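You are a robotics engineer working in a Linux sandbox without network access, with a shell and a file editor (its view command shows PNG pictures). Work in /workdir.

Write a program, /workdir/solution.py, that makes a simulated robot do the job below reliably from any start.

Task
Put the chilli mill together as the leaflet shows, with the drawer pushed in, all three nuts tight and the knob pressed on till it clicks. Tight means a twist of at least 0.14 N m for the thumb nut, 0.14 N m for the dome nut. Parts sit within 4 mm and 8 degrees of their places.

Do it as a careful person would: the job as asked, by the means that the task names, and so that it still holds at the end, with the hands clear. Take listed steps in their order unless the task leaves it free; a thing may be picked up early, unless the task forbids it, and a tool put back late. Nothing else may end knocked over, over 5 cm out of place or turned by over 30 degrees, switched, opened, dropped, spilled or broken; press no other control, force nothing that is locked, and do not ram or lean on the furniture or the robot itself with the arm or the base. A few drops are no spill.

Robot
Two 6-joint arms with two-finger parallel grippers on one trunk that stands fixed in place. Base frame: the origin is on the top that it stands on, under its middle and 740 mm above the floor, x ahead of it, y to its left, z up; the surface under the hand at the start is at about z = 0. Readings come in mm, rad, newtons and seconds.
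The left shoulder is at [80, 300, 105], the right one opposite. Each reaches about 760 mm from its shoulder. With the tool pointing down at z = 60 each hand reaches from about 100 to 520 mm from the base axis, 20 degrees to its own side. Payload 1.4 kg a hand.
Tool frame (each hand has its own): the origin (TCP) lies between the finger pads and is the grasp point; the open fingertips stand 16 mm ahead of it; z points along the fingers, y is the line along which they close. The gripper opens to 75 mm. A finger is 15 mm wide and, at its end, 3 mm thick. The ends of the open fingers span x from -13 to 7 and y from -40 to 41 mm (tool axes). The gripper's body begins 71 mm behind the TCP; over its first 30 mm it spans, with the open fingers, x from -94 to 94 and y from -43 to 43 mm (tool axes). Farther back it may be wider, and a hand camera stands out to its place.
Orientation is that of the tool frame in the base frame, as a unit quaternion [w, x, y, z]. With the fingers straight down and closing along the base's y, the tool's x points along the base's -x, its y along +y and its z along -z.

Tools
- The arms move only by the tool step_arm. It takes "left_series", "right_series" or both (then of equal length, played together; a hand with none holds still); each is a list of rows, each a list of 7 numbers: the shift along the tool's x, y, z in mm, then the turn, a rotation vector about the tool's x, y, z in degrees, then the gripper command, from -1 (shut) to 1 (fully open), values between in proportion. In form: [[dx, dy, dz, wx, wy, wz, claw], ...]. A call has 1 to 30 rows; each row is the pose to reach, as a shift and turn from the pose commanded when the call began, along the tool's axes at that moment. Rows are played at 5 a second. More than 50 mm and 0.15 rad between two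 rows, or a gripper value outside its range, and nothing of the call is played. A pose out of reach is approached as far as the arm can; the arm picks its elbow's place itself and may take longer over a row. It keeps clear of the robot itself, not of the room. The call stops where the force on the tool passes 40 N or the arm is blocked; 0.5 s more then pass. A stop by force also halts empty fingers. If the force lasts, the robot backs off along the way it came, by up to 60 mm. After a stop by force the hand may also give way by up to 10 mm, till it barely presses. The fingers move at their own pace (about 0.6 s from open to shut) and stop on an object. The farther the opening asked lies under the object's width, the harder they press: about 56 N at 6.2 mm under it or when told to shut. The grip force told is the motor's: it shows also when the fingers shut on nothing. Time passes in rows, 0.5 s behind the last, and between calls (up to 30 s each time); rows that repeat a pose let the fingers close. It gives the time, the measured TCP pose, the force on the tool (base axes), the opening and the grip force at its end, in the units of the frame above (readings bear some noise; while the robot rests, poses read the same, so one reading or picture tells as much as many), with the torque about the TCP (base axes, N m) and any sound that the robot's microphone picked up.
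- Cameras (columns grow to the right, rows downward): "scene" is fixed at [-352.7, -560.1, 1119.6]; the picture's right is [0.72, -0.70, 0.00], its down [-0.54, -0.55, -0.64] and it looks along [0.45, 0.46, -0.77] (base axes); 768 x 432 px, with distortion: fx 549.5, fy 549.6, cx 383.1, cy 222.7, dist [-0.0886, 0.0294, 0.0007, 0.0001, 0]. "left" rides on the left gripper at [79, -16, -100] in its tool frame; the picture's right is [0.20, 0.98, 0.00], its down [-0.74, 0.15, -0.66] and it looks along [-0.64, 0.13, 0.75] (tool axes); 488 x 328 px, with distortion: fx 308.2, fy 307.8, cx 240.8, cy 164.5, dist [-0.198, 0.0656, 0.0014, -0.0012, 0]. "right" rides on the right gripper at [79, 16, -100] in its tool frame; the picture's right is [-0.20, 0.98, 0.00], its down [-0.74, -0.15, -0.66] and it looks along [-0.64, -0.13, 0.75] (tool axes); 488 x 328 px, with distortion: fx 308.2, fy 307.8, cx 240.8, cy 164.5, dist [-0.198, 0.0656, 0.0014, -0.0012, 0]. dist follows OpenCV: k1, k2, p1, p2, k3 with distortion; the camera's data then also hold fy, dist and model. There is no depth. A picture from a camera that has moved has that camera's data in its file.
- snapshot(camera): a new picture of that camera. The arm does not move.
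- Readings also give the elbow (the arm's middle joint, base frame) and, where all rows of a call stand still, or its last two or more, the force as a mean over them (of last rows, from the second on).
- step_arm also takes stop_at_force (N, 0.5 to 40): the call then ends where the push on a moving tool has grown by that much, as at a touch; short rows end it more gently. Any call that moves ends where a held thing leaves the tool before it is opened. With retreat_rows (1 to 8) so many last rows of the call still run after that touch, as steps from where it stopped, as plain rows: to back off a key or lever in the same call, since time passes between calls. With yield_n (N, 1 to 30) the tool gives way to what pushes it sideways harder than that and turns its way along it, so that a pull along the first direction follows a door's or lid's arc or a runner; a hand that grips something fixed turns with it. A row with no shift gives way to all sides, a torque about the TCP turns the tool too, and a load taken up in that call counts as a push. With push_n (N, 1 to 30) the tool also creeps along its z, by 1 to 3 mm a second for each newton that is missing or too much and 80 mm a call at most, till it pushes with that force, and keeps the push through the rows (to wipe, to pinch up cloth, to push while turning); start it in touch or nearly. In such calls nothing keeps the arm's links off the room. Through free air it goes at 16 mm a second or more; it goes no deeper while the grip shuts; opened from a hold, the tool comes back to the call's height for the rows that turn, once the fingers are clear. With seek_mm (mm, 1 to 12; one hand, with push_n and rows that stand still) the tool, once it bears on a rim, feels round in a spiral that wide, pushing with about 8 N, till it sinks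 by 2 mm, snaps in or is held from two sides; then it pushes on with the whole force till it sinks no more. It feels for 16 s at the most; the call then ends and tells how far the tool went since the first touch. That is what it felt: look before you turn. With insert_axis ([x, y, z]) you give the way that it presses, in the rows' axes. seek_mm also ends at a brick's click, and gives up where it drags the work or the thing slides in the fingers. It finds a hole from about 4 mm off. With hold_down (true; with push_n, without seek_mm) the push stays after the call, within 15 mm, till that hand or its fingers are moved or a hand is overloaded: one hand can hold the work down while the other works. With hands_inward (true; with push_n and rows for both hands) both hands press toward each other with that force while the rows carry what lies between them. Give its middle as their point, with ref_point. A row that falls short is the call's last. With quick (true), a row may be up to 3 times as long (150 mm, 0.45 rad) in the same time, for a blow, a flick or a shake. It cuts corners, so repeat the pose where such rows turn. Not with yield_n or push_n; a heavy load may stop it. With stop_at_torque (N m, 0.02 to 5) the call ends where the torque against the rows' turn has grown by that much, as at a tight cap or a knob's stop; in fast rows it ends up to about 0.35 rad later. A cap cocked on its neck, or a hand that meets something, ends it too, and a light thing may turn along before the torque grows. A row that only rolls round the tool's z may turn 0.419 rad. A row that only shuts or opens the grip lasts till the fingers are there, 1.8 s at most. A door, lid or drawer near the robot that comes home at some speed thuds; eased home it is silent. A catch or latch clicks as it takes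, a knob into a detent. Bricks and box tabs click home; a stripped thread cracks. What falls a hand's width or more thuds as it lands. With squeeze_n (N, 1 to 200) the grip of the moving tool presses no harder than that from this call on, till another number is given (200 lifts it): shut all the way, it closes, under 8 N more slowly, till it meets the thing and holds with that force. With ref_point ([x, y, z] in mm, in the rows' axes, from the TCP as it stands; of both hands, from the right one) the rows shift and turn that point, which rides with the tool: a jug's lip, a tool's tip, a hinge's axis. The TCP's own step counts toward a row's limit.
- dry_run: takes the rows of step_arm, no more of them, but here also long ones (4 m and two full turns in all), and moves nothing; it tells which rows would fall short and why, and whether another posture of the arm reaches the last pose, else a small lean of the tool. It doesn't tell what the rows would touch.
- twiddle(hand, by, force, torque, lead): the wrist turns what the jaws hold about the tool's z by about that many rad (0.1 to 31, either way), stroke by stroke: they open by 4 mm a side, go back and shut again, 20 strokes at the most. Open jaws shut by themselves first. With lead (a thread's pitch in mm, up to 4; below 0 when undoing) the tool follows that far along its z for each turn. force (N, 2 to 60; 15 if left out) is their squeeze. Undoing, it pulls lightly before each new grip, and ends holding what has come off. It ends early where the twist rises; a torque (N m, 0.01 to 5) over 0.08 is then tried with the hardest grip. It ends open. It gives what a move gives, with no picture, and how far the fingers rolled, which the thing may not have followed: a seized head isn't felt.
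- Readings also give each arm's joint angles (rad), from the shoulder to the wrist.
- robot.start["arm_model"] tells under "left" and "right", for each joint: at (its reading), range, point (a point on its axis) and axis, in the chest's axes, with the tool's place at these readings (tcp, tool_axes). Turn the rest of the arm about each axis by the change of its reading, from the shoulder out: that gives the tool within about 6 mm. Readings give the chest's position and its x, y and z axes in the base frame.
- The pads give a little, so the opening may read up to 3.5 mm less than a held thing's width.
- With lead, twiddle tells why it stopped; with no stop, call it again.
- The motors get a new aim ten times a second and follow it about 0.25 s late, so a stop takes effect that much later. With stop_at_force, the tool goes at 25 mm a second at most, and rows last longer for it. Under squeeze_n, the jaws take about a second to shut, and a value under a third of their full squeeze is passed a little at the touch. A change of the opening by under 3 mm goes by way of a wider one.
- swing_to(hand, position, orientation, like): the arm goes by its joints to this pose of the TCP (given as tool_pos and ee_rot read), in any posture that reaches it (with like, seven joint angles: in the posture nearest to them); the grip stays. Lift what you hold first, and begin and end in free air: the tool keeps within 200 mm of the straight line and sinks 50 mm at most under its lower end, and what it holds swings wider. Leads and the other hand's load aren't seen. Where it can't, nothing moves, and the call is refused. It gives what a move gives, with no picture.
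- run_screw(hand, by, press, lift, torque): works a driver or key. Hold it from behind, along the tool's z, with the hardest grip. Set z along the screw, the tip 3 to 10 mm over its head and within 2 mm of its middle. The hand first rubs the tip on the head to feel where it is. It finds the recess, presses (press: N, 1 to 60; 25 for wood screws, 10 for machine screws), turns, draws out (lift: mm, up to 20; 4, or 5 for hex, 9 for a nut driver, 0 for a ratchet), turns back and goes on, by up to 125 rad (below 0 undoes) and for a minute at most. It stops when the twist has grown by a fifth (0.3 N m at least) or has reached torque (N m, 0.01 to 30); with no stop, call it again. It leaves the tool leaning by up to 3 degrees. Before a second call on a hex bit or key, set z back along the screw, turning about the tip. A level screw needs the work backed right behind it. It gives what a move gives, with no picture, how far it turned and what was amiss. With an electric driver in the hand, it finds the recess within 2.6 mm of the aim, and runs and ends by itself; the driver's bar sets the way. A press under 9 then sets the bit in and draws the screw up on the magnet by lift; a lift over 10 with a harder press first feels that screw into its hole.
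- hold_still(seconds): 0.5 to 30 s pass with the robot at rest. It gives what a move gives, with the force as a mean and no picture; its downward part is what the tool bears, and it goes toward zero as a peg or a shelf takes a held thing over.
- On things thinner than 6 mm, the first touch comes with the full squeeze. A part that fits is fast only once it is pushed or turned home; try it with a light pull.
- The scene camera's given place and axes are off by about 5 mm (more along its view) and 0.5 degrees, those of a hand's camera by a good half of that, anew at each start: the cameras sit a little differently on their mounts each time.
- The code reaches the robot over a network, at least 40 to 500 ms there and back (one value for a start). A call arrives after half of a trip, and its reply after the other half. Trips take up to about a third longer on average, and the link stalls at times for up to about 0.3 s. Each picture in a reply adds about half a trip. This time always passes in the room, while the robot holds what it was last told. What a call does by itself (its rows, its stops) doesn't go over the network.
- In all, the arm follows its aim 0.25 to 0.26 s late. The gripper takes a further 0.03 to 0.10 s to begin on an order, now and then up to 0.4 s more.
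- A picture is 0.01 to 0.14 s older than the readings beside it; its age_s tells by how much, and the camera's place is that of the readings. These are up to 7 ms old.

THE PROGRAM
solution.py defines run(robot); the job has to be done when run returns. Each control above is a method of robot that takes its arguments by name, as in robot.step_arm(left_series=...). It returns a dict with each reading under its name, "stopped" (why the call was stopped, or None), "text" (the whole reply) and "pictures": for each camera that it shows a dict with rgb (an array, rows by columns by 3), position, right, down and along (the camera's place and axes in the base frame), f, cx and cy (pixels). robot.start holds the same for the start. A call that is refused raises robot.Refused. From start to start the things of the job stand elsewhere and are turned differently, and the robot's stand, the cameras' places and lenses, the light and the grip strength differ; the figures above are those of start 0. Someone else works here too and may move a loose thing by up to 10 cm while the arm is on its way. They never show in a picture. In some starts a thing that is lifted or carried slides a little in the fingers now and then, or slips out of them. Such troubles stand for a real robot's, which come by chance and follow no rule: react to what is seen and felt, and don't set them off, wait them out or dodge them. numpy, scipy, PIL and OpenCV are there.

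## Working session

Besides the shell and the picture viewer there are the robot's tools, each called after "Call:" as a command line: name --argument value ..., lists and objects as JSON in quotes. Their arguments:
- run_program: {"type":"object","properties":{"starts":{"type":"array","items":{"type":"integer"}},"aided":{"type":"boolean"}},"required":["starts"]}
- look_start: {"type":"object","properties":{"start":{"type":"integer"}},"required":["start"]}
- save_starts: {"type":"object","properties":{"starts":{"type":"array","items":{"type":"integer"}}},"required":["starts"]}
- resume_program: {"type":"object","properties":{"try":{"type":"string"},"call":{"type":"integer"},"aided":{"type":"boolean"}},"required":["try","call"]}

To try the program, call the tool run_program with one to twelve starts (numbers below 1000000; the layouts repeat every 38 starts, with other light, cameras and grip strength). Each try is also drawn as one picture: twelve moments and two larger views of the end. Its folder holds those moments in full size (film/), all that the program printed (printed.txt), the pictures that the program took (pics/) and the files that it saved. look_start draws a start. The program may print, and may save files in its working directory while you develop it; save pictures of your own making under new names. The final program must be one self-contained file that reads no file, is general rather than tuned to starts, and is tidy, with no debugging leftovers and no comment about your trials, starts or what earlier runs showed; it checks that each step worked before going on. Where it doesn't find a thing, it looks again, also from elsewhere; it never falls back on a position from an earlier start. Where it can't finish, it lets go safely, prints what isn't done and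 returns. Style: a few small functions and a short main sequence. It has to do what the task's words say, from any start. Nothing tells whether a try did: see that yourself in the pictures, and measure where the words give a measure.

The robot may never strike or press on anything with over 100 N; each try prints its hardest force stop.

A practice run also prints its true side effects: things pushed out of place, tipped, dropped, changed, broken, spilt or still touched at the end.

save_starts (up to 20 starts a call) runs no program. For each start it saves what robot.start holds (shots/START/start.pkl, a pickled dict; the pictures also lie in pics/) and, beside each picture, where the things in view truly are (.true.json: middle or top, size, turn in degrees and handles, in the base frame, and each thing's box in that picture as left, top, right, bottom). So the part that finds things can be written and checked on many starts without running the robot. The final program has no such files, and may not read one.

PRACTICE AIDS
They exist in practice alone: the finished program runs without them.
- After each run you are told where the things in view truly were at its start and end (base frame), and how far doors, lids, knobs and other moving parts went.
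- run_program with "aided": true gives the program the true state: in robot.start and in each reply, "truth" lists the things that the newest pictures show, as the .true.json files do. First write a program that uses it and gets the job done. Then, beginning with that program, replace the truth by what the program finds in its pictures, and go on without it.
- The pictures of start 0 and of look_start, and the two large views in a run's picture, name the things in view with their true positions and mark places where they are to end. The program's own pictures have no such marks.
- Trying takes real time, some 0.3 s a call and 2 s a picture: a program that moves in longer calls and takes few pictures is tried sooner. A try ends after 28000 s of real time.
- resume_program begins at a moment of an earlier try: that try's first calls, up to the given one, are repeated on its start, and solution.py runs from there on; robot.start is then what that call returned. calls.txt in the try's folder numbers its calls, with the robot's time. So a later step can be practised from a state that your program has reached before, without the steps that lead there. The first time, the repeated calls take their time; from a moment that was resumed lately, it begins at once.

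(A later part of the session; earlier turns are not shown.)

```bash
cd /workdir; cat dev/src/50_plan.py dev/src/60_find.py
```

```text
# ---------------------------------------------------------------- planning

BLOCKED = 1000              # the cost of a pose that collides or is out of reach
TOO_DEAR = 100
AZIMUTHS = np.arange(0, 360, 10)
TILTS = np.arange(-67.5, 76, 7.5)


@cache
def grips(kind):
    """Tool poses in a part's frame by (azimuth, tilt, height), and what each costs by itself."""
    azimuth, tilt, height = np.meshgrid(AZIMUTHS, TILTS, kind.heights, indexing='ij')
    tools = move(z=height, yaw=azimuth) @ move(pitch=180 - tilt) @ move(z=-PAD)
    hand = hand_balls('left', kind.width + 6.5)
    gap = kind.shape.distance(apply(tools, hand[:, :3])) - hand[:, 3]
    clear = (gap > np.where(hand[:, 2] > -70, 2.5, 8)).all(-1) & (azimuth % kind.grip_step == 0)
    return tools, np.where(clear, ((tilt - 8) / 45) ** 2 + 0.05 * (height - kind.heights[0]), BLOCKED)


def without(things, *unwanted):
    return [thing for thing in things if thing not in unwanted]


def shortfall(share):
    """The cost of having only this share of the room wanted."""
    return (np.maximum(1 - share, 0) ** 2).sum(-1) + BLOCKED * (share < 0).any(-1)


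class Bench:
    """What is known of the things around the robot."""

    def __init__(self, robot):
        self.robot = robot
        self.arms = [Arm(robot, side) for side in ('left', 'right')]
        self.case = self.board = None
        self.loose, self.fitted, self.clutter, self.lost = [], [], [], []

    def near_arms(self):
        return [arm for arm in self.arms if abs(arm.base[1] - self.case.pose[1, 3]) < 760]

    def things(self):
        return [self.case, *self.fitted, *self.loose]

    def forget(self, part):
        """A part is not where it was thought to be."""
        self.loose.remove(part)
        self.lost.append(part)

    def fixtures(self):
        return [Thing(MAST_FOOT, move()), Thing(MAST, move(z=80, pitch=-20)),
                *(Thing(ARM_FOOT, move(*arm.base)) for arm in self.arms)]

    def others(self, arm):
        return [thing for other in self.arms if other is not arm for thing in other.body()]

    def busy(self, arm):
        """The other arm, if it holds something and so cannot make room."""
        return self.others(arm) if any(other.load for other in self.arms if other is not arm) else []

    def obstacles(self):
        return [*self.things(), *self.clutter, *self.fixtures(), Thing(LEAFLET_ROOM, self.board.pose @ move(178, pitch=18))]

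    def crowding(self, points, radii, room, obstacles):
        """The cost of balls coming near the table, the board and the obstacles."""
        share = (np.minimum(points[..., 2], self.board.distance(points)) - radii) / np.maximum(room - 2.5, 1.5)
        radii, room = np.broadcast_to(radii, share.shape), np.broadcast_to(room, share.shape)
        for thing in obstacles:
            near = ((points - thing.middle) ** 2).sum(-1) < (thing.shape.radius + radii + room) ** 2
            if near.any():
                share[near] = np.minimum(share[near], (thing.distance(points[near]) - radii[near]) / room[near])
        return shortfall(share)

    def posture_cost(self, arm, joints, opening, obstacles):
        """What postures cost for being near joint limits or obstacles."""
        cost = 4 * shortfall((arm.slack(joints) - 0.03) / 0.15) + 0.5 * np.maximum(-arm.self_gap(joints), 0)
        free = cost < BLOCKED
        if free.any():
            cost[free] += self.crowding(*arm.balls(joints[free], opening), obstacles) / 2
        return cost

    def stance_costs(self, kind, pose, rise, obstacles, so_far=0):
        """By (arm, azimuth, tilt, height), so_far plus the cost of handling a part at a pose and lifting it by rise."""
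        tools, own = grips(kind)
        costs = np.where(own < BLOCKED, np.zeros((2, 1, 1, 1)) + so_far, BLOCKED)
        wide, shut = min(kind.width + 12, OPEN), kind.width
        for arm, cost in zip(self.arms, costs):
            for lift, back, opening in ((0, 0, wide), (rise, 0, shut), (0, 35, wide), (rise / 2, 0, shut)):
                free = cost < TOO_DEAR
                if free.any():
                    joints = arm.joints_for(move(z=lift) @ pose @ tools[free] @ move(z=-back))
                    cost[free] += self.posture_cost(arm, joints, opening, obstacles + self.busy(arm)) / 2
            free = cost < TOO_DEAR
            middle, eyes = apply(pose, kind.shape.middle), (pose @ tools[free] @ arm.mount)[:, None, :3, 3]
            sight = middle + np.linspace(0.2, 0.8, 7)[:, None] * (eyes - middle)
            cost[free] += np.minimum(self.crowding(sight, 4, 10, obstacles), 4)
        return np.where(costs < TOO_DEAR, costs, BLOCKED)

    def route(self, arm, goal):
        """Joint rows from here to the goal, raised as far as what lies between asks."""
        ends = arm.tool_at(np.array([arm.read, goal]))
        inward = unit((arm.base - ends[:, :3, 3]) * (1, 1, 0))
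        obstacles = without(self.obstacles() + self.others(arm), arm.load)
        best, least = None, np.inf
        for height, pull in [(0, 0)] + [(h, p) for h in (70, 120, 170, 220, 270, 330, 400) for p in (0, 70, -60)]:
            raised = ends.copy()
            raised[:, 2, 3] = np.maximum(raised[:, 2, 3], height)
            vias = [arm.read, *arm.nearest(raised)[:1], *arm.nearest(frame(raised[:, :3, :3], raised[:, :3, 3] + pull * inward)),
                    *arm.nearest(raised)[1:], goal] if height else [arm.read, goal]
            path = np.concatenate([np.linspace(a, b, int(2.4 * strides(arm.forward(np.linspace(a, b, 5))).sum()) + 2)[1:]
                                   for a, b in zip(vias, vias[1:]) if abs(a - b).max() > 0.01] or [[goal]])
            if 0.3 * len(path) >= least:
                continue
            points, radii, room = arm.balls(path, arm.opening)
            if arm.load:
                carried = arm.load.shape.points[::len(arm.load.shape.points) // 60]
                points = np.concatenate([points, apply(arm.tool_at(path) @ arm.grip, carried)], 1)
                radii, room = np.r_[radii, [0] * len(carried)], np.r_[room, [4] * len(carried)]
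            costs = self.crowding(points, radii, room + 16, obstacles)
            costs[:min(np.argmin(costs >= BLOCKED), 4)] /= 20      # the way out of a tight place
            cost = 0.3 * len(path) + 3 * costs.sum() + 0.2 * np.maximum(-arm.self_gap(path), 0).sum()
            if cost < least:
                best, least = path, cost
        if least >= 3 * BLOCKED:
            raise Trouble('there is no free way for the %s arm' % arm.side)
        return best[(len(best) - 1) % 2::2]


@dataclass
class Carry:
    """One way to take a part from where it lies to a goal."""
    cost: float
    arm: Arm
    tool: np.ndarray        # the grip, in the part's frame
    goal: np.ndarray
    final: bool = True      # or the goal is a stopover


def cheapest(costs):
    return np.unravel_index(costs.argmin(), costs.shape)


def resting(shape, pose, level=BOARD_TOP):
    """Poses moved up or down till the shape stands on a level."""
    return move(z=level - apply(pose, shape.faces[:, 0])[..., 2].min(-1)) @ pose


def free_places(bench, part, count=4):
    """Places on the board with room for a part, near it and the mill but apart from each other."""
    x, y = np.meshgrid(np.arange(-110, 111, 20), np.arange(-320, 321, 20))
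    places = apply(bench.board.pose, np.c_[x.ravel(), y.ravel(), np.full(x.size, 25)])
    lane = Thing(DRAWER_LANE, bench.case.pose)
    room = np.min([thing.distance(places) for thing in (lane, *without(bench.obstacles(), part))], 0)
    room = np.minimum(room, np.minimum(160 - abs(x), 380 - abs(y)).ravel() + 15) - part.shape.radius
    worth = np.minimum(room, 60) - 0.08 * sum(norm(places - thing.middle, axis=1) for thing in (part, bench.case))
    found = []
    while len(found) < count and (room > 18).any():
        found.append(places[np.argmax(np.where(room > 18, worth, -np.inf))])
        room[norm(places - found[-1], axis=1) < 110] = 0
    return found


def stopovers(bench, part, leans):
    """Poses in which a part may be let go on the board, each with the pose that it then rests in."""
    up = part.pose[2, :3]
    hinge = unit(np.cross(up, (0, 0, 1))) if lean(part.pose) > 1 else np.array([1, 0, 0])
    for place in free_places(bench, part):
        for angle in leans:
            for yaw in range(0, 360, 30):
                held = move(*place, yaw=yaw) @ twist([0, 0, 0, *angle * hinge]) @ move(*-part.shape.middle)
                upright = move(*place, yaw=yaw) @ move(*-part.shape.middle)
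                yield resting(part.shape, held), resting(part.shape, upright if angle <= part.kind.tipping else held)


def plan(bench, part, goal, rise, aside=False):
    """The cheapest carry that brings a part to a goal or, failing that, to where it can be gripped better."""
    kind, obstacles = part.kind, without(bench.obstacles(), part)
    tools, own = grips(kind)
    turns = np.arange(0, len(AZIMUTHS), len(AZIMUTHS) // kind.symmetry)
    there = bench.stance_costs(kind, goal, rise, obstacles)
    there = np.array([np.roll(there, -turn, 1) for turn in turns])
    here = bench.stance_costs(kind, part.pose, 30, obstacles, own)
    for carry, penalty, angle in part.failed:
        here[bench.arms.index(carry.arm)] += penalty * (norm(untwist(inv(tools) @ carry.tool)[..., 3:], axis=-1) < angle)
    turn, side, *grip = cheapest(here + there)
    best = Carry(BLOCKED if aside else (here + there).min(), bench.arms[side], tools[tuple(grip)],
                 goal @ move(yaw=AZIMUTHS[turns[turn]]))
    for leans, fee in (([0], 5), ([0.8 * kind.tipping, 90], 12)):
        if best.cost < fee + 1 or leans[0] and lean(part.pose) < 40:
            break
        for held, rest in stopovers(bench, part, leans):
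            first = bench.stance_costs(kind, held, 30, obstacles, here)
            if first.min() + fee < min(best.cost, TOO_DEAR):
                second = bench.stance_costs(kind, rest, 30, obstacles, own + there.min(0)).min()
                cost = fee + first.min() + min(second, 60 + lean(rest) / 5)
                if cost < best.cost:
                    side, *grip = cheapest(first)
                    best = Carry(cost, bench.arms[side], tools[tuple(grip)], held, False)
    return best


# ---------------------------------------------------------------- finding

def look(bench, arm):
    """A picture from the hand, its camera placed by the mill and, away from that, by the board."""
    view = arm.snapshot()
    if not arm.load and arm.opening > 25:
        arm.sight_fingers(view)
    view.near = bench.fixtures() + bench.others(arm)
    fixed = [bench.case, *(part for part in bench.fitted if part.kind not in (CRANK, KNOB))]
    if norm((arm.tool - bench.case.pose)[:2, 3]) > 130:
        fixed.append(bench.board)
    arm.sight(view, fixed, without(bench.things(), *fixed))
    return view


def travel(bench, arm, tool):
    make_room(bench, arm)
    stopped = arm.follow(bench.route(arm, arm.nearest(tool)))['stopped']
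    if stopped:
        raise Trouble('the %s arm was stopped on its way' % arm.side)


def track(bench, view, part, sigma):
    """Correct a resting part's pose from a picture; tell whether it was seen."""
    guess, tilt, best = part.pose, 3, 0.3
    level = min((0, BOARD_TOP), key=lambda z: abs(z - guess[2, 3]))
    if lean(guess) < 3 and abs(level - guess[2, 3]) < 5:
        guess, tilt = move(*guess[:2, 3], level + 0.5 * (guess[2, 3] - level), yaw=heading(guess)), 0.7
    for play, handicap in ((sigma, 0), (3 * sigma, 0.08)):
        prior = spread(play, play, max(2, play / 2), tilt, tilt, min(1.5 * play, 12))
        pose, fit = fit_thing(view, Thing(part.shape, guess, part.kind), prior, without(bench.things(), part), guesses=int(2 + play / 4))
        if fit.support - handicap > best:
            best, part.pose = fit.support - handicap, pose
        if best > 0.45:
            break
    return best > 0.3


def close_look(bench, point, used=()):
    """A picture of a point from near by, if possible from another side than the views used so far."""
    azimuth, tilt = np.meshgrid(np.arange(0, 360, 20), (-15, 0, 15, 30))
    tools = move(*point, yaw=azimuth.ravel()) @ move(pitch=180 - tilt.ravel()) @ move(z=np.array([[-75], [-120]]))
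    tools, obstacles, costs = tools.reshape(-1, 4, 4), bench.obstacles(), []
    for arm in bench.arms:
        joints, rays = arm.joints_for(tools), (tools @ arm.mount)[:, :3, 3] - point
        cost = bench.posture_cost(arm, joints, OPEN, obstacles) + 0.5 * abs(joints - arm.read).max(1) + norm(rays, axis=1) / 40
        solid = [thing for thing in obstacles if thing.distance(point) > 3]
        cost += np.minimum(bench.crowding(point + np.linspace(0.15, 0.8, 8)[:, None] * rays[:, None], 4, 10, solid), 10)
        cost += sum(6 * np.maximum(unit(rays) @ unit(view.pose[:3, 3] - point) - 0.5, 0) for view in used)
        costs.append(cost + 4 * abs(unit(rays)[:, 2] - 0.7) + BLOCKED * bool(arm.load))
    side, best = cheapest(np.array(costs))
    if costs[side][best] >= BLOCKED:
        raise Trouble('a place cannot be looked at')
    arm = bench.arms[side]
    arm.set_opening(OPEN)
    travel(bench, arm, tools[best])
    return look(bench, arm)


def outlooks(arm):
    """Postures above all that stands on the table, with the hand as steep as the wrist allows."""
    tools = move(*arm.base) @ move(np.array([210, 290, 380]), 0, 175, pitch=180)
    joints = np.array([q + (swivel, 0, 0, 0, yaw, roll) for q in arm.nearest(tools)
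                       for swivel in np.arange(-1.75, 1.8, 0.35) 
                       for yaw, roll in [(0, 0)] + [(s * y, s * r) for s in (1, -1) for y in (0, -0.45) for r in (0.7, 1.3, 1.85)]])
    return joints[(arm.slack(joints) > 0.04).all(1)]


def clearness(bench, arm, joints, spots):
    """How well, from 0 to 1, the hand's camera shows spots from each of these postures."""
    cameras = arm.tool_at(joints) @ arm.mount
    local = apply(inv(cameras), spots)
    x, y, z = np.moveaxis(local, -1, 0)
    eyes, distance = cameras[:, None, :3, 3], norm(local, axis=-1)
    clear = (abs(x) < 0.8 * z) & (abs(y) < 0.5 * z) & (distance < 560)
    cover = np.concatenate([apply(inv(arm.mount) @ t.pose, t.shape.faces) for t in hand_cover(np.eye(4), OPEN)])
    clear[clear] = ~hidden(local[clear], cover)
    for share in (0.06, 0.12, 0.2, 0.3):
        clear[clear] = bench.case.distance((spots + share * (eyes - spots))[clear]) > 0
    steepness = (eyes - spots)[..., 2] / distance
    return clear * np.interp(distance, (380, 560), (1, 0)) * np.interp(steepness, (0.35, 0.6), (0, 1))


def sweep(bench, spots, want):
    """Pictures from one outlook after another, each chosen to show what is still most wanted."""
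    options = []
    for arm in bench.near_arms():
        joints = outlooks(arm)
        cost = bench.posture_cost(arm, joints, OPEN, bench.obstacles())
        joints = joints[cost < 5]
        options.append((arm, joints, clearness(bench, arm, joints, spots)))
    want = want / want.sum()
    while True:
        gains = [shows @ want / (1 + 0.25 * abs(joints - arm.read).max(1)) for arm, joints, shows in options]
        which = np.argmax([gain.max() for gain in gains])
        (arm, joints, shows), best = options[which], gains[which].argmax()
        if gains[which][best] < 0.008:
            return
        shown, shows[best] = shows[best].copy(), 0
        make_room(bench, arm)
        try:
            arm.follow(bench.route(arm, joints[best]), rest=1)
        except Trouble:
            continue
        want = want * (1 - 0.9 * shown)
        yield arm, look(bench, arm), want.sum()


def make_room(bench, arm):
    """Take the other arm out of this one's way."""
    for other in bench.near_arms():
        parked = other.nearest(move(*other.base, yaw=20 * np.sign(other.base[1])) @ move(170, 0, 250, pitch=160))
        if other is not arm and not other.load and abs(other.read - parked)[:4].max() > 0.2:
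            other.follow(bench.route(other, parked), rest=0)


def table_spots(bench):
    x, y = np.meshgrid(np.arange(-270, 190, 25), np.arange(-450, 451, 25))
    spots = apply(bench.board.pose, np.c_[x.ravel(), y.ravel(), np.full(x.size, 15)])
    return spots[bench.case.distance(spots) > 10]
```

```bash
cd /workdir; cat dev/src/70_handle.py dev/src/80_fit.py dev/src/90_main.py
```

```text
# ---------------------------------------------------------------- handling

def regard_load(bench, arm):
    """Check that the load is still held, and correct the grip from a new picture."""
    load = arm.load
    if abs(arm.opening + 1 - load.kind.width) > 5:
        raise Trouble('the %s is not in the fingers' % load.kind.name)
    view, others = look(bench, arm), without(bench.things(), load)
    pad = arm.tool @ move(z=PAD)
    down = unit(-pad[2, :3] * (1, 0, 1))
    slips = [(1.5, 0, move())] + [(5, 0.1 + slide / 600 + abs(swing) / 900, move(*slide * down, pitch=swing))
                                  for swing in (0, 20, -20, 45, -45) for slide in (0, 10, 20, 30)]
    best = 0.25
    for play, handicap, slip in slips:
        prior = spread(play, 0.4, play, 0.5, 1.5 * play, 0.5)
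        prior[3:, 3:] += 9 * np.outer(load.pose[2, :3] @ pad[:3, :3], load.pose[2, :3] @ pad[:3, :3])
        pose, fit = fit_thing(view, Thing(load.shape, pad @ slip @ inv(pad) @ load.pose, load.kind), prior, others, pad)
        if fit.support - handicap > best and fit.length > 60:
            best, arm.grip = fit.support - handicap, inv(arm.tool) @ pose
        if best > 0.42:
            break
    load.pose = arm.tool @ arm.grip


def check_grip(bench, carry):
    """Make sure that the load sits in the fingers about as planned."""
    arm = carry.arm
    regard_load(bench, arm)
    slip = untwist(move(z=-PAD) @ arm.grip @ carry.tool @ move(z=PAD))
    if norm(slip[:3]) > 7 or norm(slip[3:]) > 16:
        raise Trouble('the %s has slid in the fingers' % arm.load.kind.name)


def approach(bench, part, carry):
    """Bring the open hand before a part; tell whether that lies as it was planned for."""
    arm, expected = carry.arm, part.pose
    openings = np.minimum(part.kind.width + np.array([26, 20, 16, 12]), OPEN)
    joints, obstacles = arm.joints_for(part.pose @ carry.tool)[None], without(bench.obstacles(), part)
    arm.set_opening(min(openings, key=lambda opening: bench.posture_cost(arm, joints, opening, obstacles)[0] - opening / 20))
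    travel(bench, arm, move(z=15) @ part.pose @ carry.tool @ move(z=-40))
    if not track(bench, look(bench, arm), part, 5):
        bench.forget(part)
        return False
    change = untwist(inv(expected) @ part.pose)
    return norm(change[:3]) < 12 and norm(change[3:]) < 15


def take(bench, part, carry):
    arm = carry.arm
    part.failed.append((carry, 6, 25))
    for _ in range(3):
        arm.settle(arm.line(part.pose @ carry.tool, 70), 1.5)
        track(bench, look(bench, arm), part, 2)
        off = untwist(inv(part.pose @ carry.tool) @ arm.tool)
        if norm(off[:3]) < 2.2:
            break
    arm.set_opening(0, squeeze_n=200)
    arm.load, arm.grip = part, inv(carry.tool @ twist(off * (1, 0, 1, 0, 1, 0)))
    arm.follow(arm.line(move(z=30) @ arm.tool))
    check_grip(bench, carry)


def align(bench, arm, pose, within):
    """Bring the load to a pose in the air, by sight."""
    for _ in range(4):
        arm.settle(arm.line(pose @ inv(arm.grip), 60), 0.8 * within)
        regard_load(bench, arm)
        miss = norm((arm.load.pose - pose)[:3, 3] * (1, 1, 0.4))
        if miss < within + 0.4:
            return
    if miss > within + 2.5:
        raise Trouble('the %s cannot be lined up' % arm.load.kind.name)


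def steer(arm, poses, **options):
    """Take the load through poses, whatever it touches."""
    return arm.follow(arm.nearest(poses @ inv(arm.grip), arm.grip[:3, 3]), **options)


def let_go(bench, arm):
    """Open the hand and draw it back along the line that leaves the most room."""
    arm.load = None
    arm.set_opening(arm.opening + 15)
    tool, obstacles = arm.tool, bench.obstacles() + bench.others(arm)
    back, up = -tool[:3, 2], np.array([0, 0, 1])
    level = unit((back - 0.3 * tool[:3, 0]) * (1, 1, 0))

    def cost(path):
        points, radii, room = arm.balls(path, arm.opening)
        on_the_way = np.minimum(bench.crowding(points, radii, room, obstacles), 30).mean()
        return on_the_way + 0.1 * min(bench.crowding(points[-1], radii, room + 16, obstacles), 300) + len(path) / 10

    paths = [arm.line(move(*length * unit(way)) @ tool, 70) for length in (40, 70)
             for way in (back + 0.15 * up, back + up, up, back + level, level + 0.3 * up)]
    arm.follow(min(paths, key=cost), rest=1)


def set_down(bench, arm, pose):
    """Put the load on the board, and see how it comes to rest."""
    part = arm.load
    travel(bench, arm, move(z=25) @ pose @ inv(arm.grip))
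    regard_load(bench, arm)
    align(bench, arm, move(z=6) @ pose, 2)
    steer(arm, move(z=np.array([4, 2, 0, -1, -1.5])) @ pose)
    let_go(bench, arm)
    part.failed.clear()
    if not track(bench, look(bench, arm), part, 4):
        bench.forget(part)


def put_by(bench, arm):
    """Set the load down wherever the grip that the hand has allows."""
    part = arm.load
    poses = np.array([held for held, _ in stopovers(bench, part, (0, 0.8 * part.kind.tipping, 90))])
    costs = bench.posture_cost(arm, arm.joints_for(poses @ inv(arm.grip)), OPEN, without(bench.obstacles(), part))
    set_down(bench, arm, poses[np.argmin(costs + lean(poses) / 3 + norm((poses - part.pose)[:, :3, 3], axis=1) / 100)])


def choose(bench, parts, goal, rise, aside=False):
    """The part and the carry that cost the least, among those that the robot allows."""
    for _ in range(30):
        part, carry = min(((part, plan(bench, part, goal, rise, aside)) for part in parts), key=lambda o: o[1].cost)
        if carry.cost >= BLOCKED:
            break
        make_room(bench, carry.arm)
        if carry.arm.allows(part.pose @ carry.tool):
            return part, carry
        part.failed.append((carry, BLOCKED, 9))
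    raise Trouble('no grip on the %s leads to its place' % parts[0].kind.name)


def fetch(bench, kind, goal, rise):
    """Pick up a part with a grip that suits its goal, gripping it anew on the way if need be."""
    for _ in range(7):
        part, carry = choose(bench, locate(bench, kind), goal, rise)
        if approach(bench, part, carry):
            take(bench, part, carry)
            if carry.final:
                return carry
            set_down(bench, carry.arm, carry.goal)
    raise Trouble('the %s cannot be picked up' % kind.name)


def recover(bench):
    """After a mishap, get both hands empty and clear."""
    for arm in bench.arms:
        part = arm.load
        if part in bench.loose and abs(arm.opening + 1 - part.kind.width) < 5:
            if bench.case.distance(part.pose[:3, 3] * (1, 1, 0) + (0, 0, 50)) < 0 and part.pose[2, 3] < 220:
                steer(arm, move(z=np.arange(0, bench.case.pose[2, 3] + 220 - part.pose[2, 3], 6)) @ part.pose)
            with suppress(Trouble):
                put_by(bench, arm)
        if arm.load in bench.loose:
            bench.forget(arm.load)
        if arm.load or bench.crowding(*arm.balls(arm.read, arm.opening), bench.things()) >= BLOCKED:
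            let_go(bench, arm)


# ---------------------------------------------------------------- fitting

@dataclass
class Gate:
    """A height over its seat at which a part may catch, and how it is wobbled to get past."""
    height: float
    radius: float = 0
    tilt: float = 0
    turn: float = 0
    depth: float = 6        # how far it can go on below


@dataclass
class Seat:
    """Where a kind of part belongs in the case's frame, and what lies on its way there."""
    kind: Kind
    place: tuple
    gates: tuple = ()
    proud: float = 0        # how high it rests before it is screwed or pressed home
    hover: float = 5


def wobble(gate, above, vigour):
    """Poses over the seat that come down on a gate and circle there, low side first."""
    fall = np.arange(above, 2, -3)[1:]
    row = np.arange(-len(fall), 30)
    angle = row * np.pi / (5 if gate.tilt else 3)
    swell = np.interp(row, (2, 6, 20, 28), (0, 0.6, 1, 0)) * vigour
    tilt = gate.tilt * np.interp(row, (2, 5, 18, 27), (0, 1, 1, 0))
    z = np.r_[fall, np.interp(range(30), (0, 4, 22, 29), (1, -3.5, -4, -gate.depth - 3))]
    return move(gate.radius * swell * np.cos(angle), gate.radius * swell * np.sin(angle), gate.height + z,
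                -tilt * np.sin(angle), tilt * np.cos(angle), gate.turn * swell * np.sin(row * np.pi / 7))


def work_down(bench, arm, goal, seat):
    """Lower the load onto its seat through one gate after the other."""
    def height():
        return (inv(goal) @ arm.load.pose)[2, 3]

    for gate in seat.gates:
        first = gate is seat.gates[0]
        if not gate.radius:
            align(bench, arm, goal @ move(z=gate.height + 6), 2)
            continue
        for attempt in range(7):
            if height() < gate.height - 2.5:
                break
            if attempt == 6:
                raise Trouble('the %s does not go down' % seat.kind.name)
            if attempt or first or height() > gate.height + 12:
                align(bench, arm, goal @ move(z=gate.height + (seat.hover if first else 4)), 1)
            steer(arm, goal @ wobble(gate, height() - gate.height, 1 + 0.2 * attempt))
            regard_load(bench, arm)


def bring(bench, seat, goal):
    """Fetch a part and lower it onto its seat; the hand still holds it."""
    rise = seat.gates[0].height + seat.hover + 6
    carry = fetch(bench, seat.kind, goal, rise)
    travel(bench, carry.arm, carry.goal @ move(z=rise + 14) @ inv(carry.arm.grip))
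    check_grip(bench, carry)
    work_down(bench, carry.arm, carry.goal, seat)
    return carry


def release(bench, carry, proud=0):
    """Let go of a part on its seat, and check that it stays there."""
    part = carry.arm.load
    let_go(bench, carry.arm)
    part.pose = carry.goal @ move(z=proud)
    if not track(bench, look(bench, carry.arm), part, 2):
        bench.forget(part)
        raise Trouble('the %s is not seen on its seat' % part.kind.name)
    off = untwist(inv(carry.goal @ move(z=proud)) @ part.pose)
    if norm(off[:3]) > 3.5 or norm(off[3:5]) > 6:
        raise Trouble('the %s is not on its seat' % part.kind.name)
    bench.loose.remove(part)
    bench.fitted.append(part)
    if part.kind is not CRANK:
        part.pose = carry.goal @ move(z=proud)
    return part


def fit_part(bench, seat):
    return release(bench, bring(bench, seat, bench.case.pose @ move(*seat.place)), seat.proud)


def clear_lane(bench):
    """Set aside what stands in the drawer's way."""
    lane = Thing(DRAWER_LANE, bench.case.pose)
    for part in list(bench.loose):
        if part.kind is not DRAWER and lane.distance(apply(part.pose, part.shape.points)).min() < 0:
            _, carry = choose(bench, [part], bench.case.pose @ move(z=170), 20, aside=True)
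            if not approach(bench, part, carry):
                raise Trouble("the %s is in the drawer's way" % part.kind.name)
            take(bench, part, carry)
            set_down(bench, carry.arm, carry.goal)


def slide_in(bench, arm, home):
    """Set the drawer's rear end on the ledge, put one corner into the case and then the other."""
    rear = move(65)
    mouth = home @ move(-25)
    for side in (-1, 1, -1, 1):
        row = np.arange(30)
        x = np.interp(row, (0, 3, 9, 17, 22, 29), (-14, -12, -1, 3, 10, 28))
        y = np.interp(row, (9, 16, 20, 26), (-6, 4, 4, 0)) * side
        z = np.interp(row, (0, 4, 20, 29), (4, -2.5, -2, 0.5))
        yaw = np.interp(row, (15, 22), (-11, 0)) * side + np.interp(row, (19, 22, 29), (0, 2.5, 0)) * (-1) ** row
        poses = mouth @ move(x, y, z, yaw=yaw) @ move(pitch=np.interp(row, (16, 24), (3, 0))) @ inv(rear)
        align(bench, arm, poses[0], 1.5)
        steer(arm, poses)
        regard_load(bench, arm)
        if (inv(mouth) @ arm.load.pose @ rear)[0, 3] > 15:
            return
    raise Trouble('the drawer does not go in')


def push_home(bench, drawer, home):
    """Push the drawer in by its pull with shut fingers."""
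    start, end = (pose @ move(-66) for pose in (drawer.pose @ move(-3), home @ move(8)))
    (tools, costs), obstacles = grips(PULL), without(bench.obstacles(), drawer)
    for pose in (start, end):
        costs = bench.stance_costs(PULL, pose, 0, obstacles, costs)
    side, *grip = cheapest(costs)
    arm, tool = bench.arms[side], tools[tuple(grip)]
    arm.set_opening(0)
    travel(bench, arm, move(z=30) @ start @ tool)
    look(bench, arm)
    arm.settle(arm.line(start @ tool))
    arm.follow(arm.line(end @ move(4) @ tool, 25))
    arm.follow(arm.line(move(z=10) @ end @ move(-20) @ tool))


def fit_drawer(bench, seat):
    home = bench.case.pose @ move(*seat.place)
    drawer = locate(bench, DRAWER)[0]
    if norm((inv(home) @ drawer.pose)[:3, 3] - (-35, 0, 0)) > 45 or abs((drawer.pose - home)[2, 3]) > 7:
        clear_lane(bench)
        carry = fetch(bench, DRAWER, home @ move(-64), 20)
        arm, drawer = carry.arm, carry.arm.load
        travel(bench, arm, home @ move(-108, 0, 20) @ inv(arm.grip))
        check_grip(bench, carry)
        slide_in(bench, arm, home)
        let_go(bench, arm)
        track(bench, look(bench, arm), drawer, 3)
    push_home(bench, drawer, home)
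    drawer.pose = home
    if not track(bench, close_look(bench, apply(home, np.array([[-45, 0, 22]]))[0]), drawer, 3):
        bench.forget(drawer)
        raise Trouble('the drawer is not seen in the case')
    if (inv(home) @ drawer.pose)[0, 3] < -2.5:
        raise Trouble('the drawer is not pushed in')
    drawer.pose = home
    bench.loose.remove(drawer)
    bench.fitted.append(drawer)


def best_stroke(bench, kind, pose, obstacles):
    """The arm and the tool poses, in the nut's frame, of the longest clockwise turn that there is room for."""
    tools, own = grips(kind)
    costs = bench.stance_costs(kind, pose, 0, obstacles, 1.5 * own) + BLOCKED * np.array([bool(arm.load) for arm in bench.arms])[:, None, None, None]
    worst = np.maximum.accumulate([np.roll(costs, steps, 1) for steps in range(19)])
    steps, side, *grip = cheapest(worst + 80 / (np.arange(19) + 0.01)[:, None, None, None, None])
    if worst[(steps, side, *grip)] >= BLOCKED or steps < 3:
        raise Trouble('there is no room to turn the %s' % kind.name)
    return bench.arms[side], move(yaw=-np.linspace(0, 10 * steps, steps // 2 + 2)) @ tools[tuple(grip)]


def stroke(arm, turn, width):
    """Open, swing back, grip lightly and turn along these joint rows."""
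    back = turn[np.argmin(norm(turn - arm.read, axis=1))::-1]
    aims = arm.ahead(np.concatenate([[arm.read], back, [turn[0]] * 4, turn[1:]]))
    claws = np.where(np.arange(len(aims)) < len(back) + 3, 2 * (width + 9) / OPEN - 1, -1)
    return arm.command(aims, claws, squeeze_n=14, quick=True)


def nut_height(bench, arm, nut, goal):
    """How far over its seat a new picture shows the nut."""
    bench.fitted.remove(nut)
    view = look(bench, arm)
    pose, fit = fit_thing(view, nut, spread(1, 1, 1.5, 0.5, 0.5, 1), bench.things())
    bench.fitted.append(nut)
    if fit.support > 0.3:
        nut.pose = goal @ move(z=(inv(goal) @ pose)[2, 3])
    return (inv(goal) @ nut.pose)[2, 3]


def screw_down(bench, nut, goal):
    """Run a nut down in light, quick strokes, then tighten it till two slow ones in a row meet the torque."""
    arm, tools = best_stroke(bench, nut.kind, goal, without(bench.obstacles(), nut))
    height, width = (inv(goal) @ nut.pose)[2, 3], nut.kind.width
    arm.set_opening(width + 14)
    travel(bench, arm, goal @ move(z=height + 15) @ tools[0] @ move(z=-25))
    look(bench, arm)
    arm.settle(arm.line(goal @ move(z=height) @ tools[0]))
    for count in range(60):
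        reply = stroke(arm, arm.nearest(goal @ move(z=height - 0.3) @ tools), width)
        if count % 2 or height < 2.5 or reply['stopped']:
            height = nut_height(bench, arm, nut, goal)
        if height < 1.2 or abs(arm.opening + 1 - width) > 5:
            break
    angles = np.arange(2, min((len(tools) - 2) * 20, 110), 3.0)
    tight = 0
    for _ in range(16):
        pose = goal @ move(z=max(height - 0.3, 0))
        turn = arm.nearest(pose @ tools)
        arm.set_opening(width + 10)
        arm.follow(turn[np.argmin(norm(turn - arm.read, axis=1))::-1])
        height = nut_height(bench, arm, nut, goal)
        arm.settle(arm.line(pose @ tools[0]))
        arm.set_opening(0, squeeze_n=200)
        if abs(arm.opening + 1 - width) > 5:
            break
        reply = arm.follow(arm.nearest(pose @ move(yaw=-angles) @ tools[0]), stop_at_torque=0.25)
        tight = tight + 1 if reply['stopped'] and abs(arm.opening + 1 - width) < 5 else 0
        if tight == 2:
            break
    let_go(bench, arm)
    if tight < 2 or nut_height(bench, arm, nut, goal) > 2.5:
        raise Trouble('the %s does not get tight' % nut.kind.name)


def fitted_at(bench, seat):
    """The part on a seat, fitted now if it is not there yet."""
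    place = bench.case.pose @ move(*seat.place)
    there = [part for part in bench.fitted if part.kind is seat.kind and norm((part.pose - place)[:3, 3]) < 15]
    return there[0] if there else fit_part(bench, seat)


def fit_thumb_nut(bench, seat):
    screw_down(bench, fitted_at(bench, seat), bench.case.pose @ move(*seat.place))


def crank_pin(bench):
    """The crank, and the pose of its pin's foot."""
    crank = next(part for part in bench.fitted if part.kind is CRANK)
    return crank, move(*bench.case.pose[:2, 3], crank.pose[2, 3], yaw=heading(crank.pose)) @ move(y=-78.1)


def fit_dome_nut(bench, seat):
    """The spindle turns freely, so the right hand holds the crank while the left one screws."""
    nut, goal = fitted_at(bench, seat), bench.case.pose @ move(*seat.place)
    (crank, pin), (tools, own), holder = crank_pin(bench), grips(CRANK_PIN), bench.arms[1]
    turning = [Thing(HAND, goal @ move(z=20, yaw=yaw) @ move(pitch=150)) for yaw in (-20, -90)]
    costs = bench.stance_costs(CRANK_PIN, pin, 20, without(bench.obstacles(), crank) + turning, own)[1]
    if costs.min() >= BLOCKED:
        raise Trouble('the crank cannot be held')
    tool = tools[cheapest(costs)]
    holder.set_opening(30)
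    travel(bench, holder, move(z=15) @ pin @ tool @ move(z=-30))
    track(bench, look(bench, holder), crank, 4)
    holder.settle(holder.line(crank_pin(bench)[1] @ tool))
    holder.set_opening(0, squeeze_n=200)
    holder.load, holder.grip = crank, inv(holder.tool) @ crank.pose
    if abs(holder.opening + 1 - CRANK_PIN.width) > 4:
        raise Trouble('the crank cannot be held')
    screw_down(bench, nut, goal)
    let_go(bench, holder)
    track(bench, look(bench, holder), crank, 4)


def press(arm, force):
    """Press the load straight down with a force, then ease off."""
    here = arm.read
    strain = arm.strain(here, arm.load.pose[:3, 3], (0, 0, -force))
    shares = np.array([0.3, 0.6, 0.8, 1, 1, 1, 0.5, 0])[:, None]
    return arm.command(here + shares * strain + arm.lead(here, shares * np.clip(strain / 0.01, -1, 1)))


def fit_knob(bench, seat):
    carry = bring(bench, seat, crank_pin(bench)[1] @ move(z=5.4))
    for force in (5, 10, 15, 20, 25, 30):
        reply = press(carry.arm, force)
        regard_load(bench, carry.arm)
        if 'click' in reply['text']:
            return release(bench, carry)
    raise Trouble('the knob does not click')


# ---------------------------------------------------------------- the job

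STEPS = (
    (fit_drawer, Seat(DRAWER, (-30, 0, 21.5))),
    (fit_part, Seat(SPINDLE, (0, 0, 66), (Gate(6.3, 2.5, 6),), hover=12)),
    (fit_part, Seat(RING, (0, 0, 72.3), (Gate(116), Gate(7.2, 2.5, 6, depth=7)))),
    (fit_part, Seat(HOPPER, (0, 0, 79.8), (Gate(109), Gate(18.5, 4.5, depth=19)))),
    (fit_thumb_nut, Seat(NUT, (0, 66, 84.3), (Gate(13.7, 3.5),), proud=7)),
    (fit_thumb_nut, Seat(NUT, (0, -66, 84.3), (Gate(13.7, 3.5),), proud=7)),
    (fit_part, Seat(LID, (0, 0, 132.4), (Gate(55.5, 2, depth=18), Gate(33, 3, depth=20), Gate(5.5, 3, 2, depth=5)))),
    (fit_part, Seat(SPACER, (0, 0, 153.3), (Gate(34.6, 2, depth=18), Gate(12.3, 3, depth=13)))),
    (fit_part, Seat(CRANK, (0, 0, 164.3), (Gate(23.6, 3, depth=10), Gate(11.1, 2.5, 2, 12, 11)))),
    (fit_dome_nut, Seat(DOME, (0, 0, 176), (Gate(11.9, 3.5),), proud=7)),
    (fit_knob, Seat(KNOB, (0, -78.1, 169.7), (Gate(20.5, 3.5, depth=12),))),
)


def persist(bench, step, *arguments):
    """Do a step, starting it anew after each mishap."""
    for tries_left in range(5, -1, -1):
        try:
            return step(bench, *arguments)
        except Trouble as trouble:
            print('%s; %s' % (trouble, 'trying again' if tries_left else 'giving up'))
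            recover(bench)
    raise Trouble('a step failed too often')
```

```bash
cd /workdir; cat solution.py; cat dev/exp.py dev/harness.py dev/truth.py dev/replay.py; cat dev/build.py dev/ed.py dev/g.sh dev/o.sh dev/z.py dev/cl.py
```

```text
import os; os.environ['OPENBLAS_NUM_THREADS']='1'
import sys; sys.path.insert(0,'/workdir/dev')
from exp import *
def run(robot):
    b=Bench(H.begin(robot)); from_truth(b,robot.start['truth']); mill.locate=locate
    try:
        spots=table_spots(b)
        for k,(a,v,w) in enumerate(sweep(b,spots,np.ones(len(spots)))):
            merge(b,H.R.last['truth'])
            if k==5: break
        steps(b,[1,2,3,6,7,8,9,10])
    finally: H.end()
import harness as H; from harness import log,state
import traceback
H.trace('plan','approach')
from truth import *
def merge(b,truth):
    class B: clutter=[]
    t=B(); from_truth(t,truth)
    for p in t.loose:
        if not any(q.kind is p.kind and norm(q.middle-p.middle)<22 for q in b.loose+b.fitted): b.loose.append(p); log('NEW',p.kind.name,p.middle)
def locate(b,kind):
    if not [p for p in b.loose if p.kind is kind]:
        for a in b.arms: make_room(b,a)
        merge(b,H.R.snapshot(camera='scene')['truth'])
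    if not [p for p in b.loose if p.kind is kind]:
        spots=table_spots(b)
        for a,v,w in sweep(b,spots,np.ones(len(spots))):
            merge(b,H.R.last['truth'])
            if [p for p in b.loose if p.kind is kind]: break
        else: raise Trouble('not found')
    return [p for p in b.loose if p.kind is kind]
def tru(*names):
    return ' '.join('%s%s y%d t%d'%(t['name'].split()[-1],np.array(t['centre']),t['yaw'],t['tilt']) for t in H.R.last.get('truth',[]) if (not names or any(n in t['name'] for n in names)) and t['centre'][2]>65 and t['name'] in NAMES)
def spy(name,after):
    f=getattr(mill,name)
    def g(*a,**k):
        r=f(*a,**k); after(r,*a); return r
    setattr(mill,name,g)
spy('nut_height',lambda r,b,a,n,g: log('HEIGHT %.1f'%r,tru('nut','crank')))
spy('stroke',lambda r,a,t,w: log('   stroke T',np.array(r[a.side+'_wrist_torque']),'w',a.opening))
spy('best_stroke',lambda r,*a: log('best_stroke',r[0].side,len(r[1]),'tilt %.0f'%(180-lean(r[1][0]))))
spy('regard_load',lambda r,b,a: log('  load',a.load.kind.name,untwist(inv(b.case.pose)@a.load.pose),tru(a.load.kind.name.split()[-1],'spindle')))
spy('press',lambda r,a,F: log('press',F,r[a.side+'_contact_force']))
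spy('release',lambda r,b,*a: log('RELEASED',r.kind.name,tru()))
spy('let_go',lambda r,b,a: log('let go',a.tool[:3,3]))
def steps(b,which):
    for i in which:
        f,seat=mill.STEPS[i]; log('STEP',i,seat.kind.name); H.save('%d'%i,b)
        for k in range(3):
            try: getattr(mill,f.__name__)(b,seat); log('DONE',i,seat.kind.name); break
            except Trouble as e: log('TROUBLE',e); print(i,e); mill.recover(b)
        else: return
import os,sys,pickle,time,io
import numpy as np, cv2
import mill
np.set_printoptions(precision=2,suppress=True,linewidth=170)
class Rec:
    def __init__(s,robot,n0=0):
        s._r=robot; s.start=robot.start; s.Refused=robot.Refused; s.n=n0; s.f=open('log.pkl','wb'); s.t0=time.time(); s.c0=time.process_time(); s.sim=robot.start.get('time',0); s.pic=None; s.out=open('out.txt','w',buffering=1)
        pickle.dump(('start',{},robot.start,0),s.f); os.makedirs('ov',exist_ok=True)
    def __getattr__(s,n):
        f=getattr(s._r,n)
        def g(**k):
            flush(); t=time.time(); r=f(**k); s.n+=1; s.sim=r.get('time',s.sim); s.last=r
            q=dict(r)
            if 'pictures' in q: q['pictures']={c:{a:(b if a!='rgb' else cv2.imencode('.png',b)[1]) for a,b in p.items()} for c,p in q['pictures'].items()}
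            pickle.dump((n,k,q,time.time()-t),s.f); s.f.flush()
            if r.get('stopped'): log('STOP',n,r['stopped'])
            ex=extra(r)
            if ex and n!='snapshot': log('  text:',ex)
            return r
        return g
def extra(r):
    return ' | '.join(l for l in r.get('text','').split('\n') if l and not l.startswith(('left_','right_','time:','chest','left joints','right joints')))[:400]
def load(p):
    out=[]
    with open(p+'/log.pkl','rb') as f:
        while True:
            try: e=pickle.load(f)
            except (EOFError,pickle.UnpicklingError): return out
            for q in e[2].get('pictures',{}).values():
                if q['rgb'].ndim<3: q['rgb']=cv2.imdecode(q['rgb'],1)
            out.append(e)
R=None; OV={}
def log(*a):
    if R is None: print(*a)
    else: print('[%d %.0fs]'%(R.n,R.sim),*[('%.2f'%x if isinstance(x,float) else x) for x in a],file=R.out)
def flush():
    for v,n,items in OV.values(): cv2.imwrite('ov/%03d.jpg'%n,overlay(v,items),[1,88])
    OV.clear()
def overlay(v,items,k=2):
    im=cv2.resize((255*(v.rgb[...,::-1]/255)**.75).astype(np.uint8),None,fx=k,fy=k,interpolation=cv2.INTER_CUBIC)
    for uv,s in items:
        for p in ((uv+.5)*k-.5).round().astype(int):
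            if 0<=p[0]<im.shape[1] and 0<=p[1]<im.shape[0]: im[p[1],p[0]]=(0,255,0) if s>.3 else (0,0,255)
    return im[::-1,::-1] if v.size[0]<600 else im
def mark(view,pts,s=1):
    OV.setdefault(id(view),(view,R.n if R else 0,[]))[2].append((view.pixels(pts),s))
_fit=mill.fit_edges
QUIET=[False]
def fit_edges(view,edges,pivot,prior,guesses=2,start=None):
    f=_fit(view,edges,pivot,prior,guesses,start)
    if R and len(edges) and not QUIET[0] and (start is not None or sys._getframe(1).f_code.co_name!='fit_thing'):
        mark(view,mill.apply(pivot@mill.twist(f.twist)@mill.inv(pivot),edges[:,0]),f.support)
    return f
mill.fit_edges=fit_edges
def named():
    d={k:v for k,v in vars(mill).items() if isinstance(v,(mill.Shape,mill.Kind))}
    d.update({k+'.shape':v.shape for k,v in d.items() if isinstance(v,mill.Kind)}); return d
def save(name,obj):
    ids={id(v):k for k,v in named().items()}
    class P(pickle.Pickler):
        def persistent_id(s,o): return 'robot' if o is R else ids.get(id(o))
    with open('ck_%s.pkl'%name,'wb') as f: pickle.dump(R.n,f); P(f).dump(obj)
    log('CHECKPOINT',name)
def restore(path,robot=None):
    class U(pickle.Unpickler):
        def persistent_load(s,k): return robot or R if k=='robot' else named()[k]
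    with open(path,'rb') as f:
        n=pickle.load(f)
        if R: R.n=n
        return U(f).load()
def begin(robot):
    global R; R=Rec(robot); return R
def end():
    flush(); print('calls',R.n,'sim %.0f real %.0f cpu %.0f'%(R.sim,time.time()-R.t0,time.process_time()-R.c0))
def trace(*names):
    """log calls of mill functions"""
    def wrapf(n,f):
        def g(*a,**k):
            r=f(*a,**k); log(n,[x.kind.name for x in a if isinstance(x,mill.Thing) and x.kind],'->',r if not isinstance(r,mill.Carry) else '%s %.1f tilt %.0f az %.0f'%(r.arm.side,r.cost,180-mill.lean(r.tool),np.degrees(np.arctan2(*(-(r.goal@r.tool)[1::-1,0]))))); return r
        return g
    for n in names: setattr(mill,n,wrapf(n,getattr(mill,n)))
_ft=mill.fit_thing
def fit_thing(view,thing,*a,**k):
    p,f=_ft(view,thing,*a,**k)
    if not QUIET[0]: log('   fit',thing.kind.name if thing.kind else '','s%d l%d'%(100*f.support,f.length),f.twist,'at',p[:3,3],'lean %.1f yaw %.1f'%(mill.lean(p),mill.heading(p)))
    return p,f
mill.fit_thing=fit_thing
_sight=mill.Arm.sight
def sight(s,*a,**k):
    f=_sight(s,*a,**k)
    if f.length: log('   sight',s.side,'s%d l%d'%(100*f.support,f.length),f.twist)
    return f
mill.Arm.sight=sight
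def state(a,tag=''):
    r=R.last; log(tag,'tcp',a.tool[:3,3],'w',a.opening,'F',np.array(r.get(a.side+'_contact_force',[])),'T',np.array(r.get(a.side+'_wrist_torque',[])),*(('load',a.load.pose[:3,3],'lean %.1f'%mill.lean(a.load.pose)) if a.load else ()))
def truth(name):
    for t in R.last.get('truth',[]):
        if name in t['name']: log('   TRUTH',t['name'],t['centre'],t['yaw'],t['tilt'])
_settle=mill.Arm.settle
def settle(s,path,*a,**k):
    n=R.n; _settle(s,path,*a,**k); log('     settle',R.n-n,'miss',(s.forward(s.read)-s.forward(path[-1]))[:3,3],'slack %.2f'%s.slack(s.read).min())
mill.Arm.settle=settle
START=int(os.getcwd().split('start')[-1].split('_')[0]) if 'runs/' in os.getcwd() else None
import json,glob,numpy as np
import mill; from mill import *
NAMES={'burr ring':(RING,(0,0,9)),'burr spindle':(SPINDLE,(0,0,61)),'crank knob':(KNOB,(0,0,18)),'dome nut':(DOME,(0,0,10)),'hopper lid':(LID,(0,0,10.5)),'mill crank':(CRANK,(0,-37.5,13)),'mill drawer':(DRAWER,(5.6,0,21)),'mill hopper':(HOPPER,(0,0,29)),'spacer ring':(SPACER,(0,0,5.5)),'thumb nut':(NUT,(0,0,7.5))}
def shot_truth(s):
    out=[]
    for f in sorted(glob.glob(f'/workdir/shots/{s}/pics/*.true.json')):
        out+=json.load(open(f))['things']
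    return out
def from_truth(b,truth):
    seen=set(); b.loose=[]
    for t in truth:
        key=(t['name'],*np.round(t['centre']))
        if key in seen: continue
        seen.add(key); P=move(*t['centre'],yaw=wrap(t['yaw']+90))
        if t['name']=='mill case': b.case=Thing(CASE,P@move(5.5,0,-49))
        elif 'board' in t['name']: b.board=Thing(BOARD,P@move(z=-5))
        elif t['name'] in NAMES:
            k,c=NAMES[t['name']]
            if t.get('tilt'): P=move(*t['centre'])@move(pitch=-t['tilt'])@move(yaw=wrap(t['yaw']+90))
            b.loose.append(Thing(k.shape,P@move(*-np.array(c)),k))
        elif 'dish' in t['name']: b.clutter.append(Thing(Shape(box(-62,62,-100,100,0,35),step=50),move(*t['centre'][:2])))
import sys,glob,os; sys.path.insert(0,'/workdir/dev')
import harness as H, mill
from mill import *
from truth import *
class Fake:
    def __init__(s,start): s.start=start
def rundir(r): return sorted(glob.glob('/workdir/runs/%s'%r.replace('_','_start',1)))[0]
def replay(r,upto=10**9):
    """yields (n, bench, arm, view, truth) for each hand snapshot; bench holds the truth of the start"""
    L=H.load(rundir(r)); start=L[0][2]; b=Bench(Fake(start)); s=int(r.split('_')[1])
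    from_truth(b,(start.get('truth') or [])+(shot_truth(s) if s<38 and not start.get('truth') else []))
    for n,(name,k,rep,_) in enumerate(L):
        if n>upto: break
        for a in b.arms:
            if a.side+'_ee_rot' in rep:
                a.read=a.inverse(frame(Rotation.from_quat(np.roll(rep[a.side+'_ee_rot'],-1)).as_matrix(),rep[a.side+'_tool_pos'])); a.opening=rep[a.side+'_width']
        if name=='snapshot' and k['camera']!='scene':
            a=b.arms[k['camera']=='right']; v=View(rep['pictures'][a.side]); a.read=a.inverse(v.pose@inv(a.stated_mount)); a.anchor(v)
            yield n,b,a,v,rep.get('truth',[])
def sheet(ims,c=2,path='/tmp/a.png'):
    while len(ims)%c: ims.append(ims[0]*0)
    cv2.imwrite(path,np.vstack([np.hstack(ims[i:i+c]) for i in range(0,len(ims),c)]))
import glob
open('/workdir/dev/mill.py','w').write(''.join(open(f).read() for f in sorted(glob.glob('/workdir/dev/src/*.py'))).rstrip()+'\n')
def sub(f,a,b,n=1):
    p='/workdir/dev/src/'+f; s=open(p).read(); assert a in s,(f,a); open(p,'w').write(s.replace(a,b))
def func(f,name,new):
    """replace a top-level function or a method"""
    import re
    p='/workdir/dev/src/'+f; s=open(p).read(); m=re.search(r'^( *)def %s\('%name,s,re.M); ind=m.group(1)
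    e=re.compile(r'^( {0,%d}\S)'%len(ind),re.M).search(s,s.index('\n',m.start())+1); end=e.start() if e else len(s)
    old=s[m.start():end]; tail=old[len(old.rstrip('\n')):]
    open(p,'w').write(s[:m.start()]+(new.strip('\n')+tail if new else '')+s[end:])
#!/bin/bash
# g.sh RUN lo hi keep-pattern
f=$(ls -d /workdir/runs/${1/_/_start} | head -1)/out.txt
awk -v lo=$2 -v hi=$3 '{n=substr($1,2)+0} n>=lo&&n<=hi' $f | grep -E "${4:-.}" | sed -E 's/ [0-9]+s\]/]/; s/([0-9]\.[0-9])[0-9]/\1/g; s/\. /  /g; s/\.\]/]/g; s/ +/ /g; s/\[ /[/g; s/ \]/]/g' | cut -c1-${5:-170}
#!/bin/bash
# o.sh RUN lo hi [pattern-to-drop]
f=$(ls -d /workdir/runs/$1* | head -1)/out.txt
awk -v lo=$2 -v hi=$3 '{n=substr($1,2)+0} n>=lo&&n<=hi' $f | grep -vE "${4:-XXXX}" | sed -E 's/ [0-9]+s\]/]/; s/([0-9]\.[0-9])[0-9]/\1/g; s/\. /  /g; s/\.\]/]/g; s/ +/ /g; s/\[ /[/g; s/ \]/]/g' | sed -E 's/ s0\./ s./' | cut -c1-190
"""z.py run:id[,x,y,w] ...  crops of overlays"""
import sys,glob,cv2,numpy as np
ims=[]
for a in sys.argv[1:]:
    r,rest=a.split(':'); v=[int(x) for x in rest.split(',')]; run=sorted(glob.glob('/workdir/runs/%s'%r.replace('_','_start',1)))[-1]
    im=cv2.imread(run+'/ov/%03d.jpg'%v[0])
    if im is None: im=cv2.resize(cv2.imread(glob.glob(run+'/pics/%03d_*.png'%v[0])[0])[::-1,::-1],None,fx=2,fy=2,interpolation=cv2.INTER_CUBIC)
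    if len(v)>1: x,y,w=v[1:]; h=w*3//4; x=int(np.clip(x-w//2,0,im.shape[1]-w)); y=int(np.clip(y-h//2,0,im.shape[0]-h)); im=im[y:y+h,x:x+w]
    else: im=im[:,50:926]
    im=cv2.resize(im,(500,375),interpolation=cv2.INTER_AREA if im.shape[1]>500 else cv2.INTER_CUBIC); cv2.putText(im,a,(3,16),0,.5,(0,255,255),1); ims.append(im)
c=min(3,len(ims))
while len(ims)%c: ims.append(ims[0]*0)
cv2.imwrite('/tmp/a.png',np.vstack([np.hstack(ims[i:i+c]) for i in range(0,len(ims),c)]))
"""cl.py run lo hi : raw calls"""
import sys; sys.path.insert(0,'/workdir/dev')
from replay import *
import pickle
def calls(r):
    L=[]
    with open(r+'/log.pkl','rb') as f:
        while True:
            try: e=pickle.load(f)
            except Exception: break
            if L: e[2].pop('pictures',None)
            L.append(e)
    return L
def pose(rep,s): return frame(Rotation.from_quat(np.roll(rep[s+'_ee_rot'],-1)).as_matrix(),rep[s+'_tool_pos'])
if __name__=='__main__':
  np.set_printoptions(precision=1)
  for spec in sys.argv[1:]:
    r,lo,hi=spec.split(':'); L=calls(rundir(r)); b=Bench(Fake(L[0][2])); cmd={s:pose(L[0][2],s) for s in ('left','right')}; print(r)
    for n,(name,k,rep,_) in enumerate(L[:int(hi)+1]):
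        if name=='snapshot' or n==0: continue
        s=k.get('hand') or ('left' if 'left_series' in k else 'right'); a=b.arms[s=='right']
        if name=='swing_to': cmd[s]=frame(Rotation.from_quat(np.roll(k['orientation'],-1)).as_matrix(),k['position'])
        elif name=='step_arm': cmd[s]=cmd[s]@twist(k[s+'_series'][-1][:6])
        if n>=int(lo) and s+'_ee_rot' in rep:
            P=pose(rep,s); q=a.inverse(P); print(n,s[0],len(k.get(s+'_series',[])),'at',P[:3,3],'off',(P-cmd[s])[:3,3],((q-a.inverse(cmd[s]))*1000).round(0).astype(int),'F',np.array(rep[s+'_contact_force']),'w',rep[s+'_width'],'slack %.2f'%a.slack(q).min(),(rep['stopped'] or '')[:40])
        if rep.get('stopped'): cmd[s]=pose(rep,s)
```

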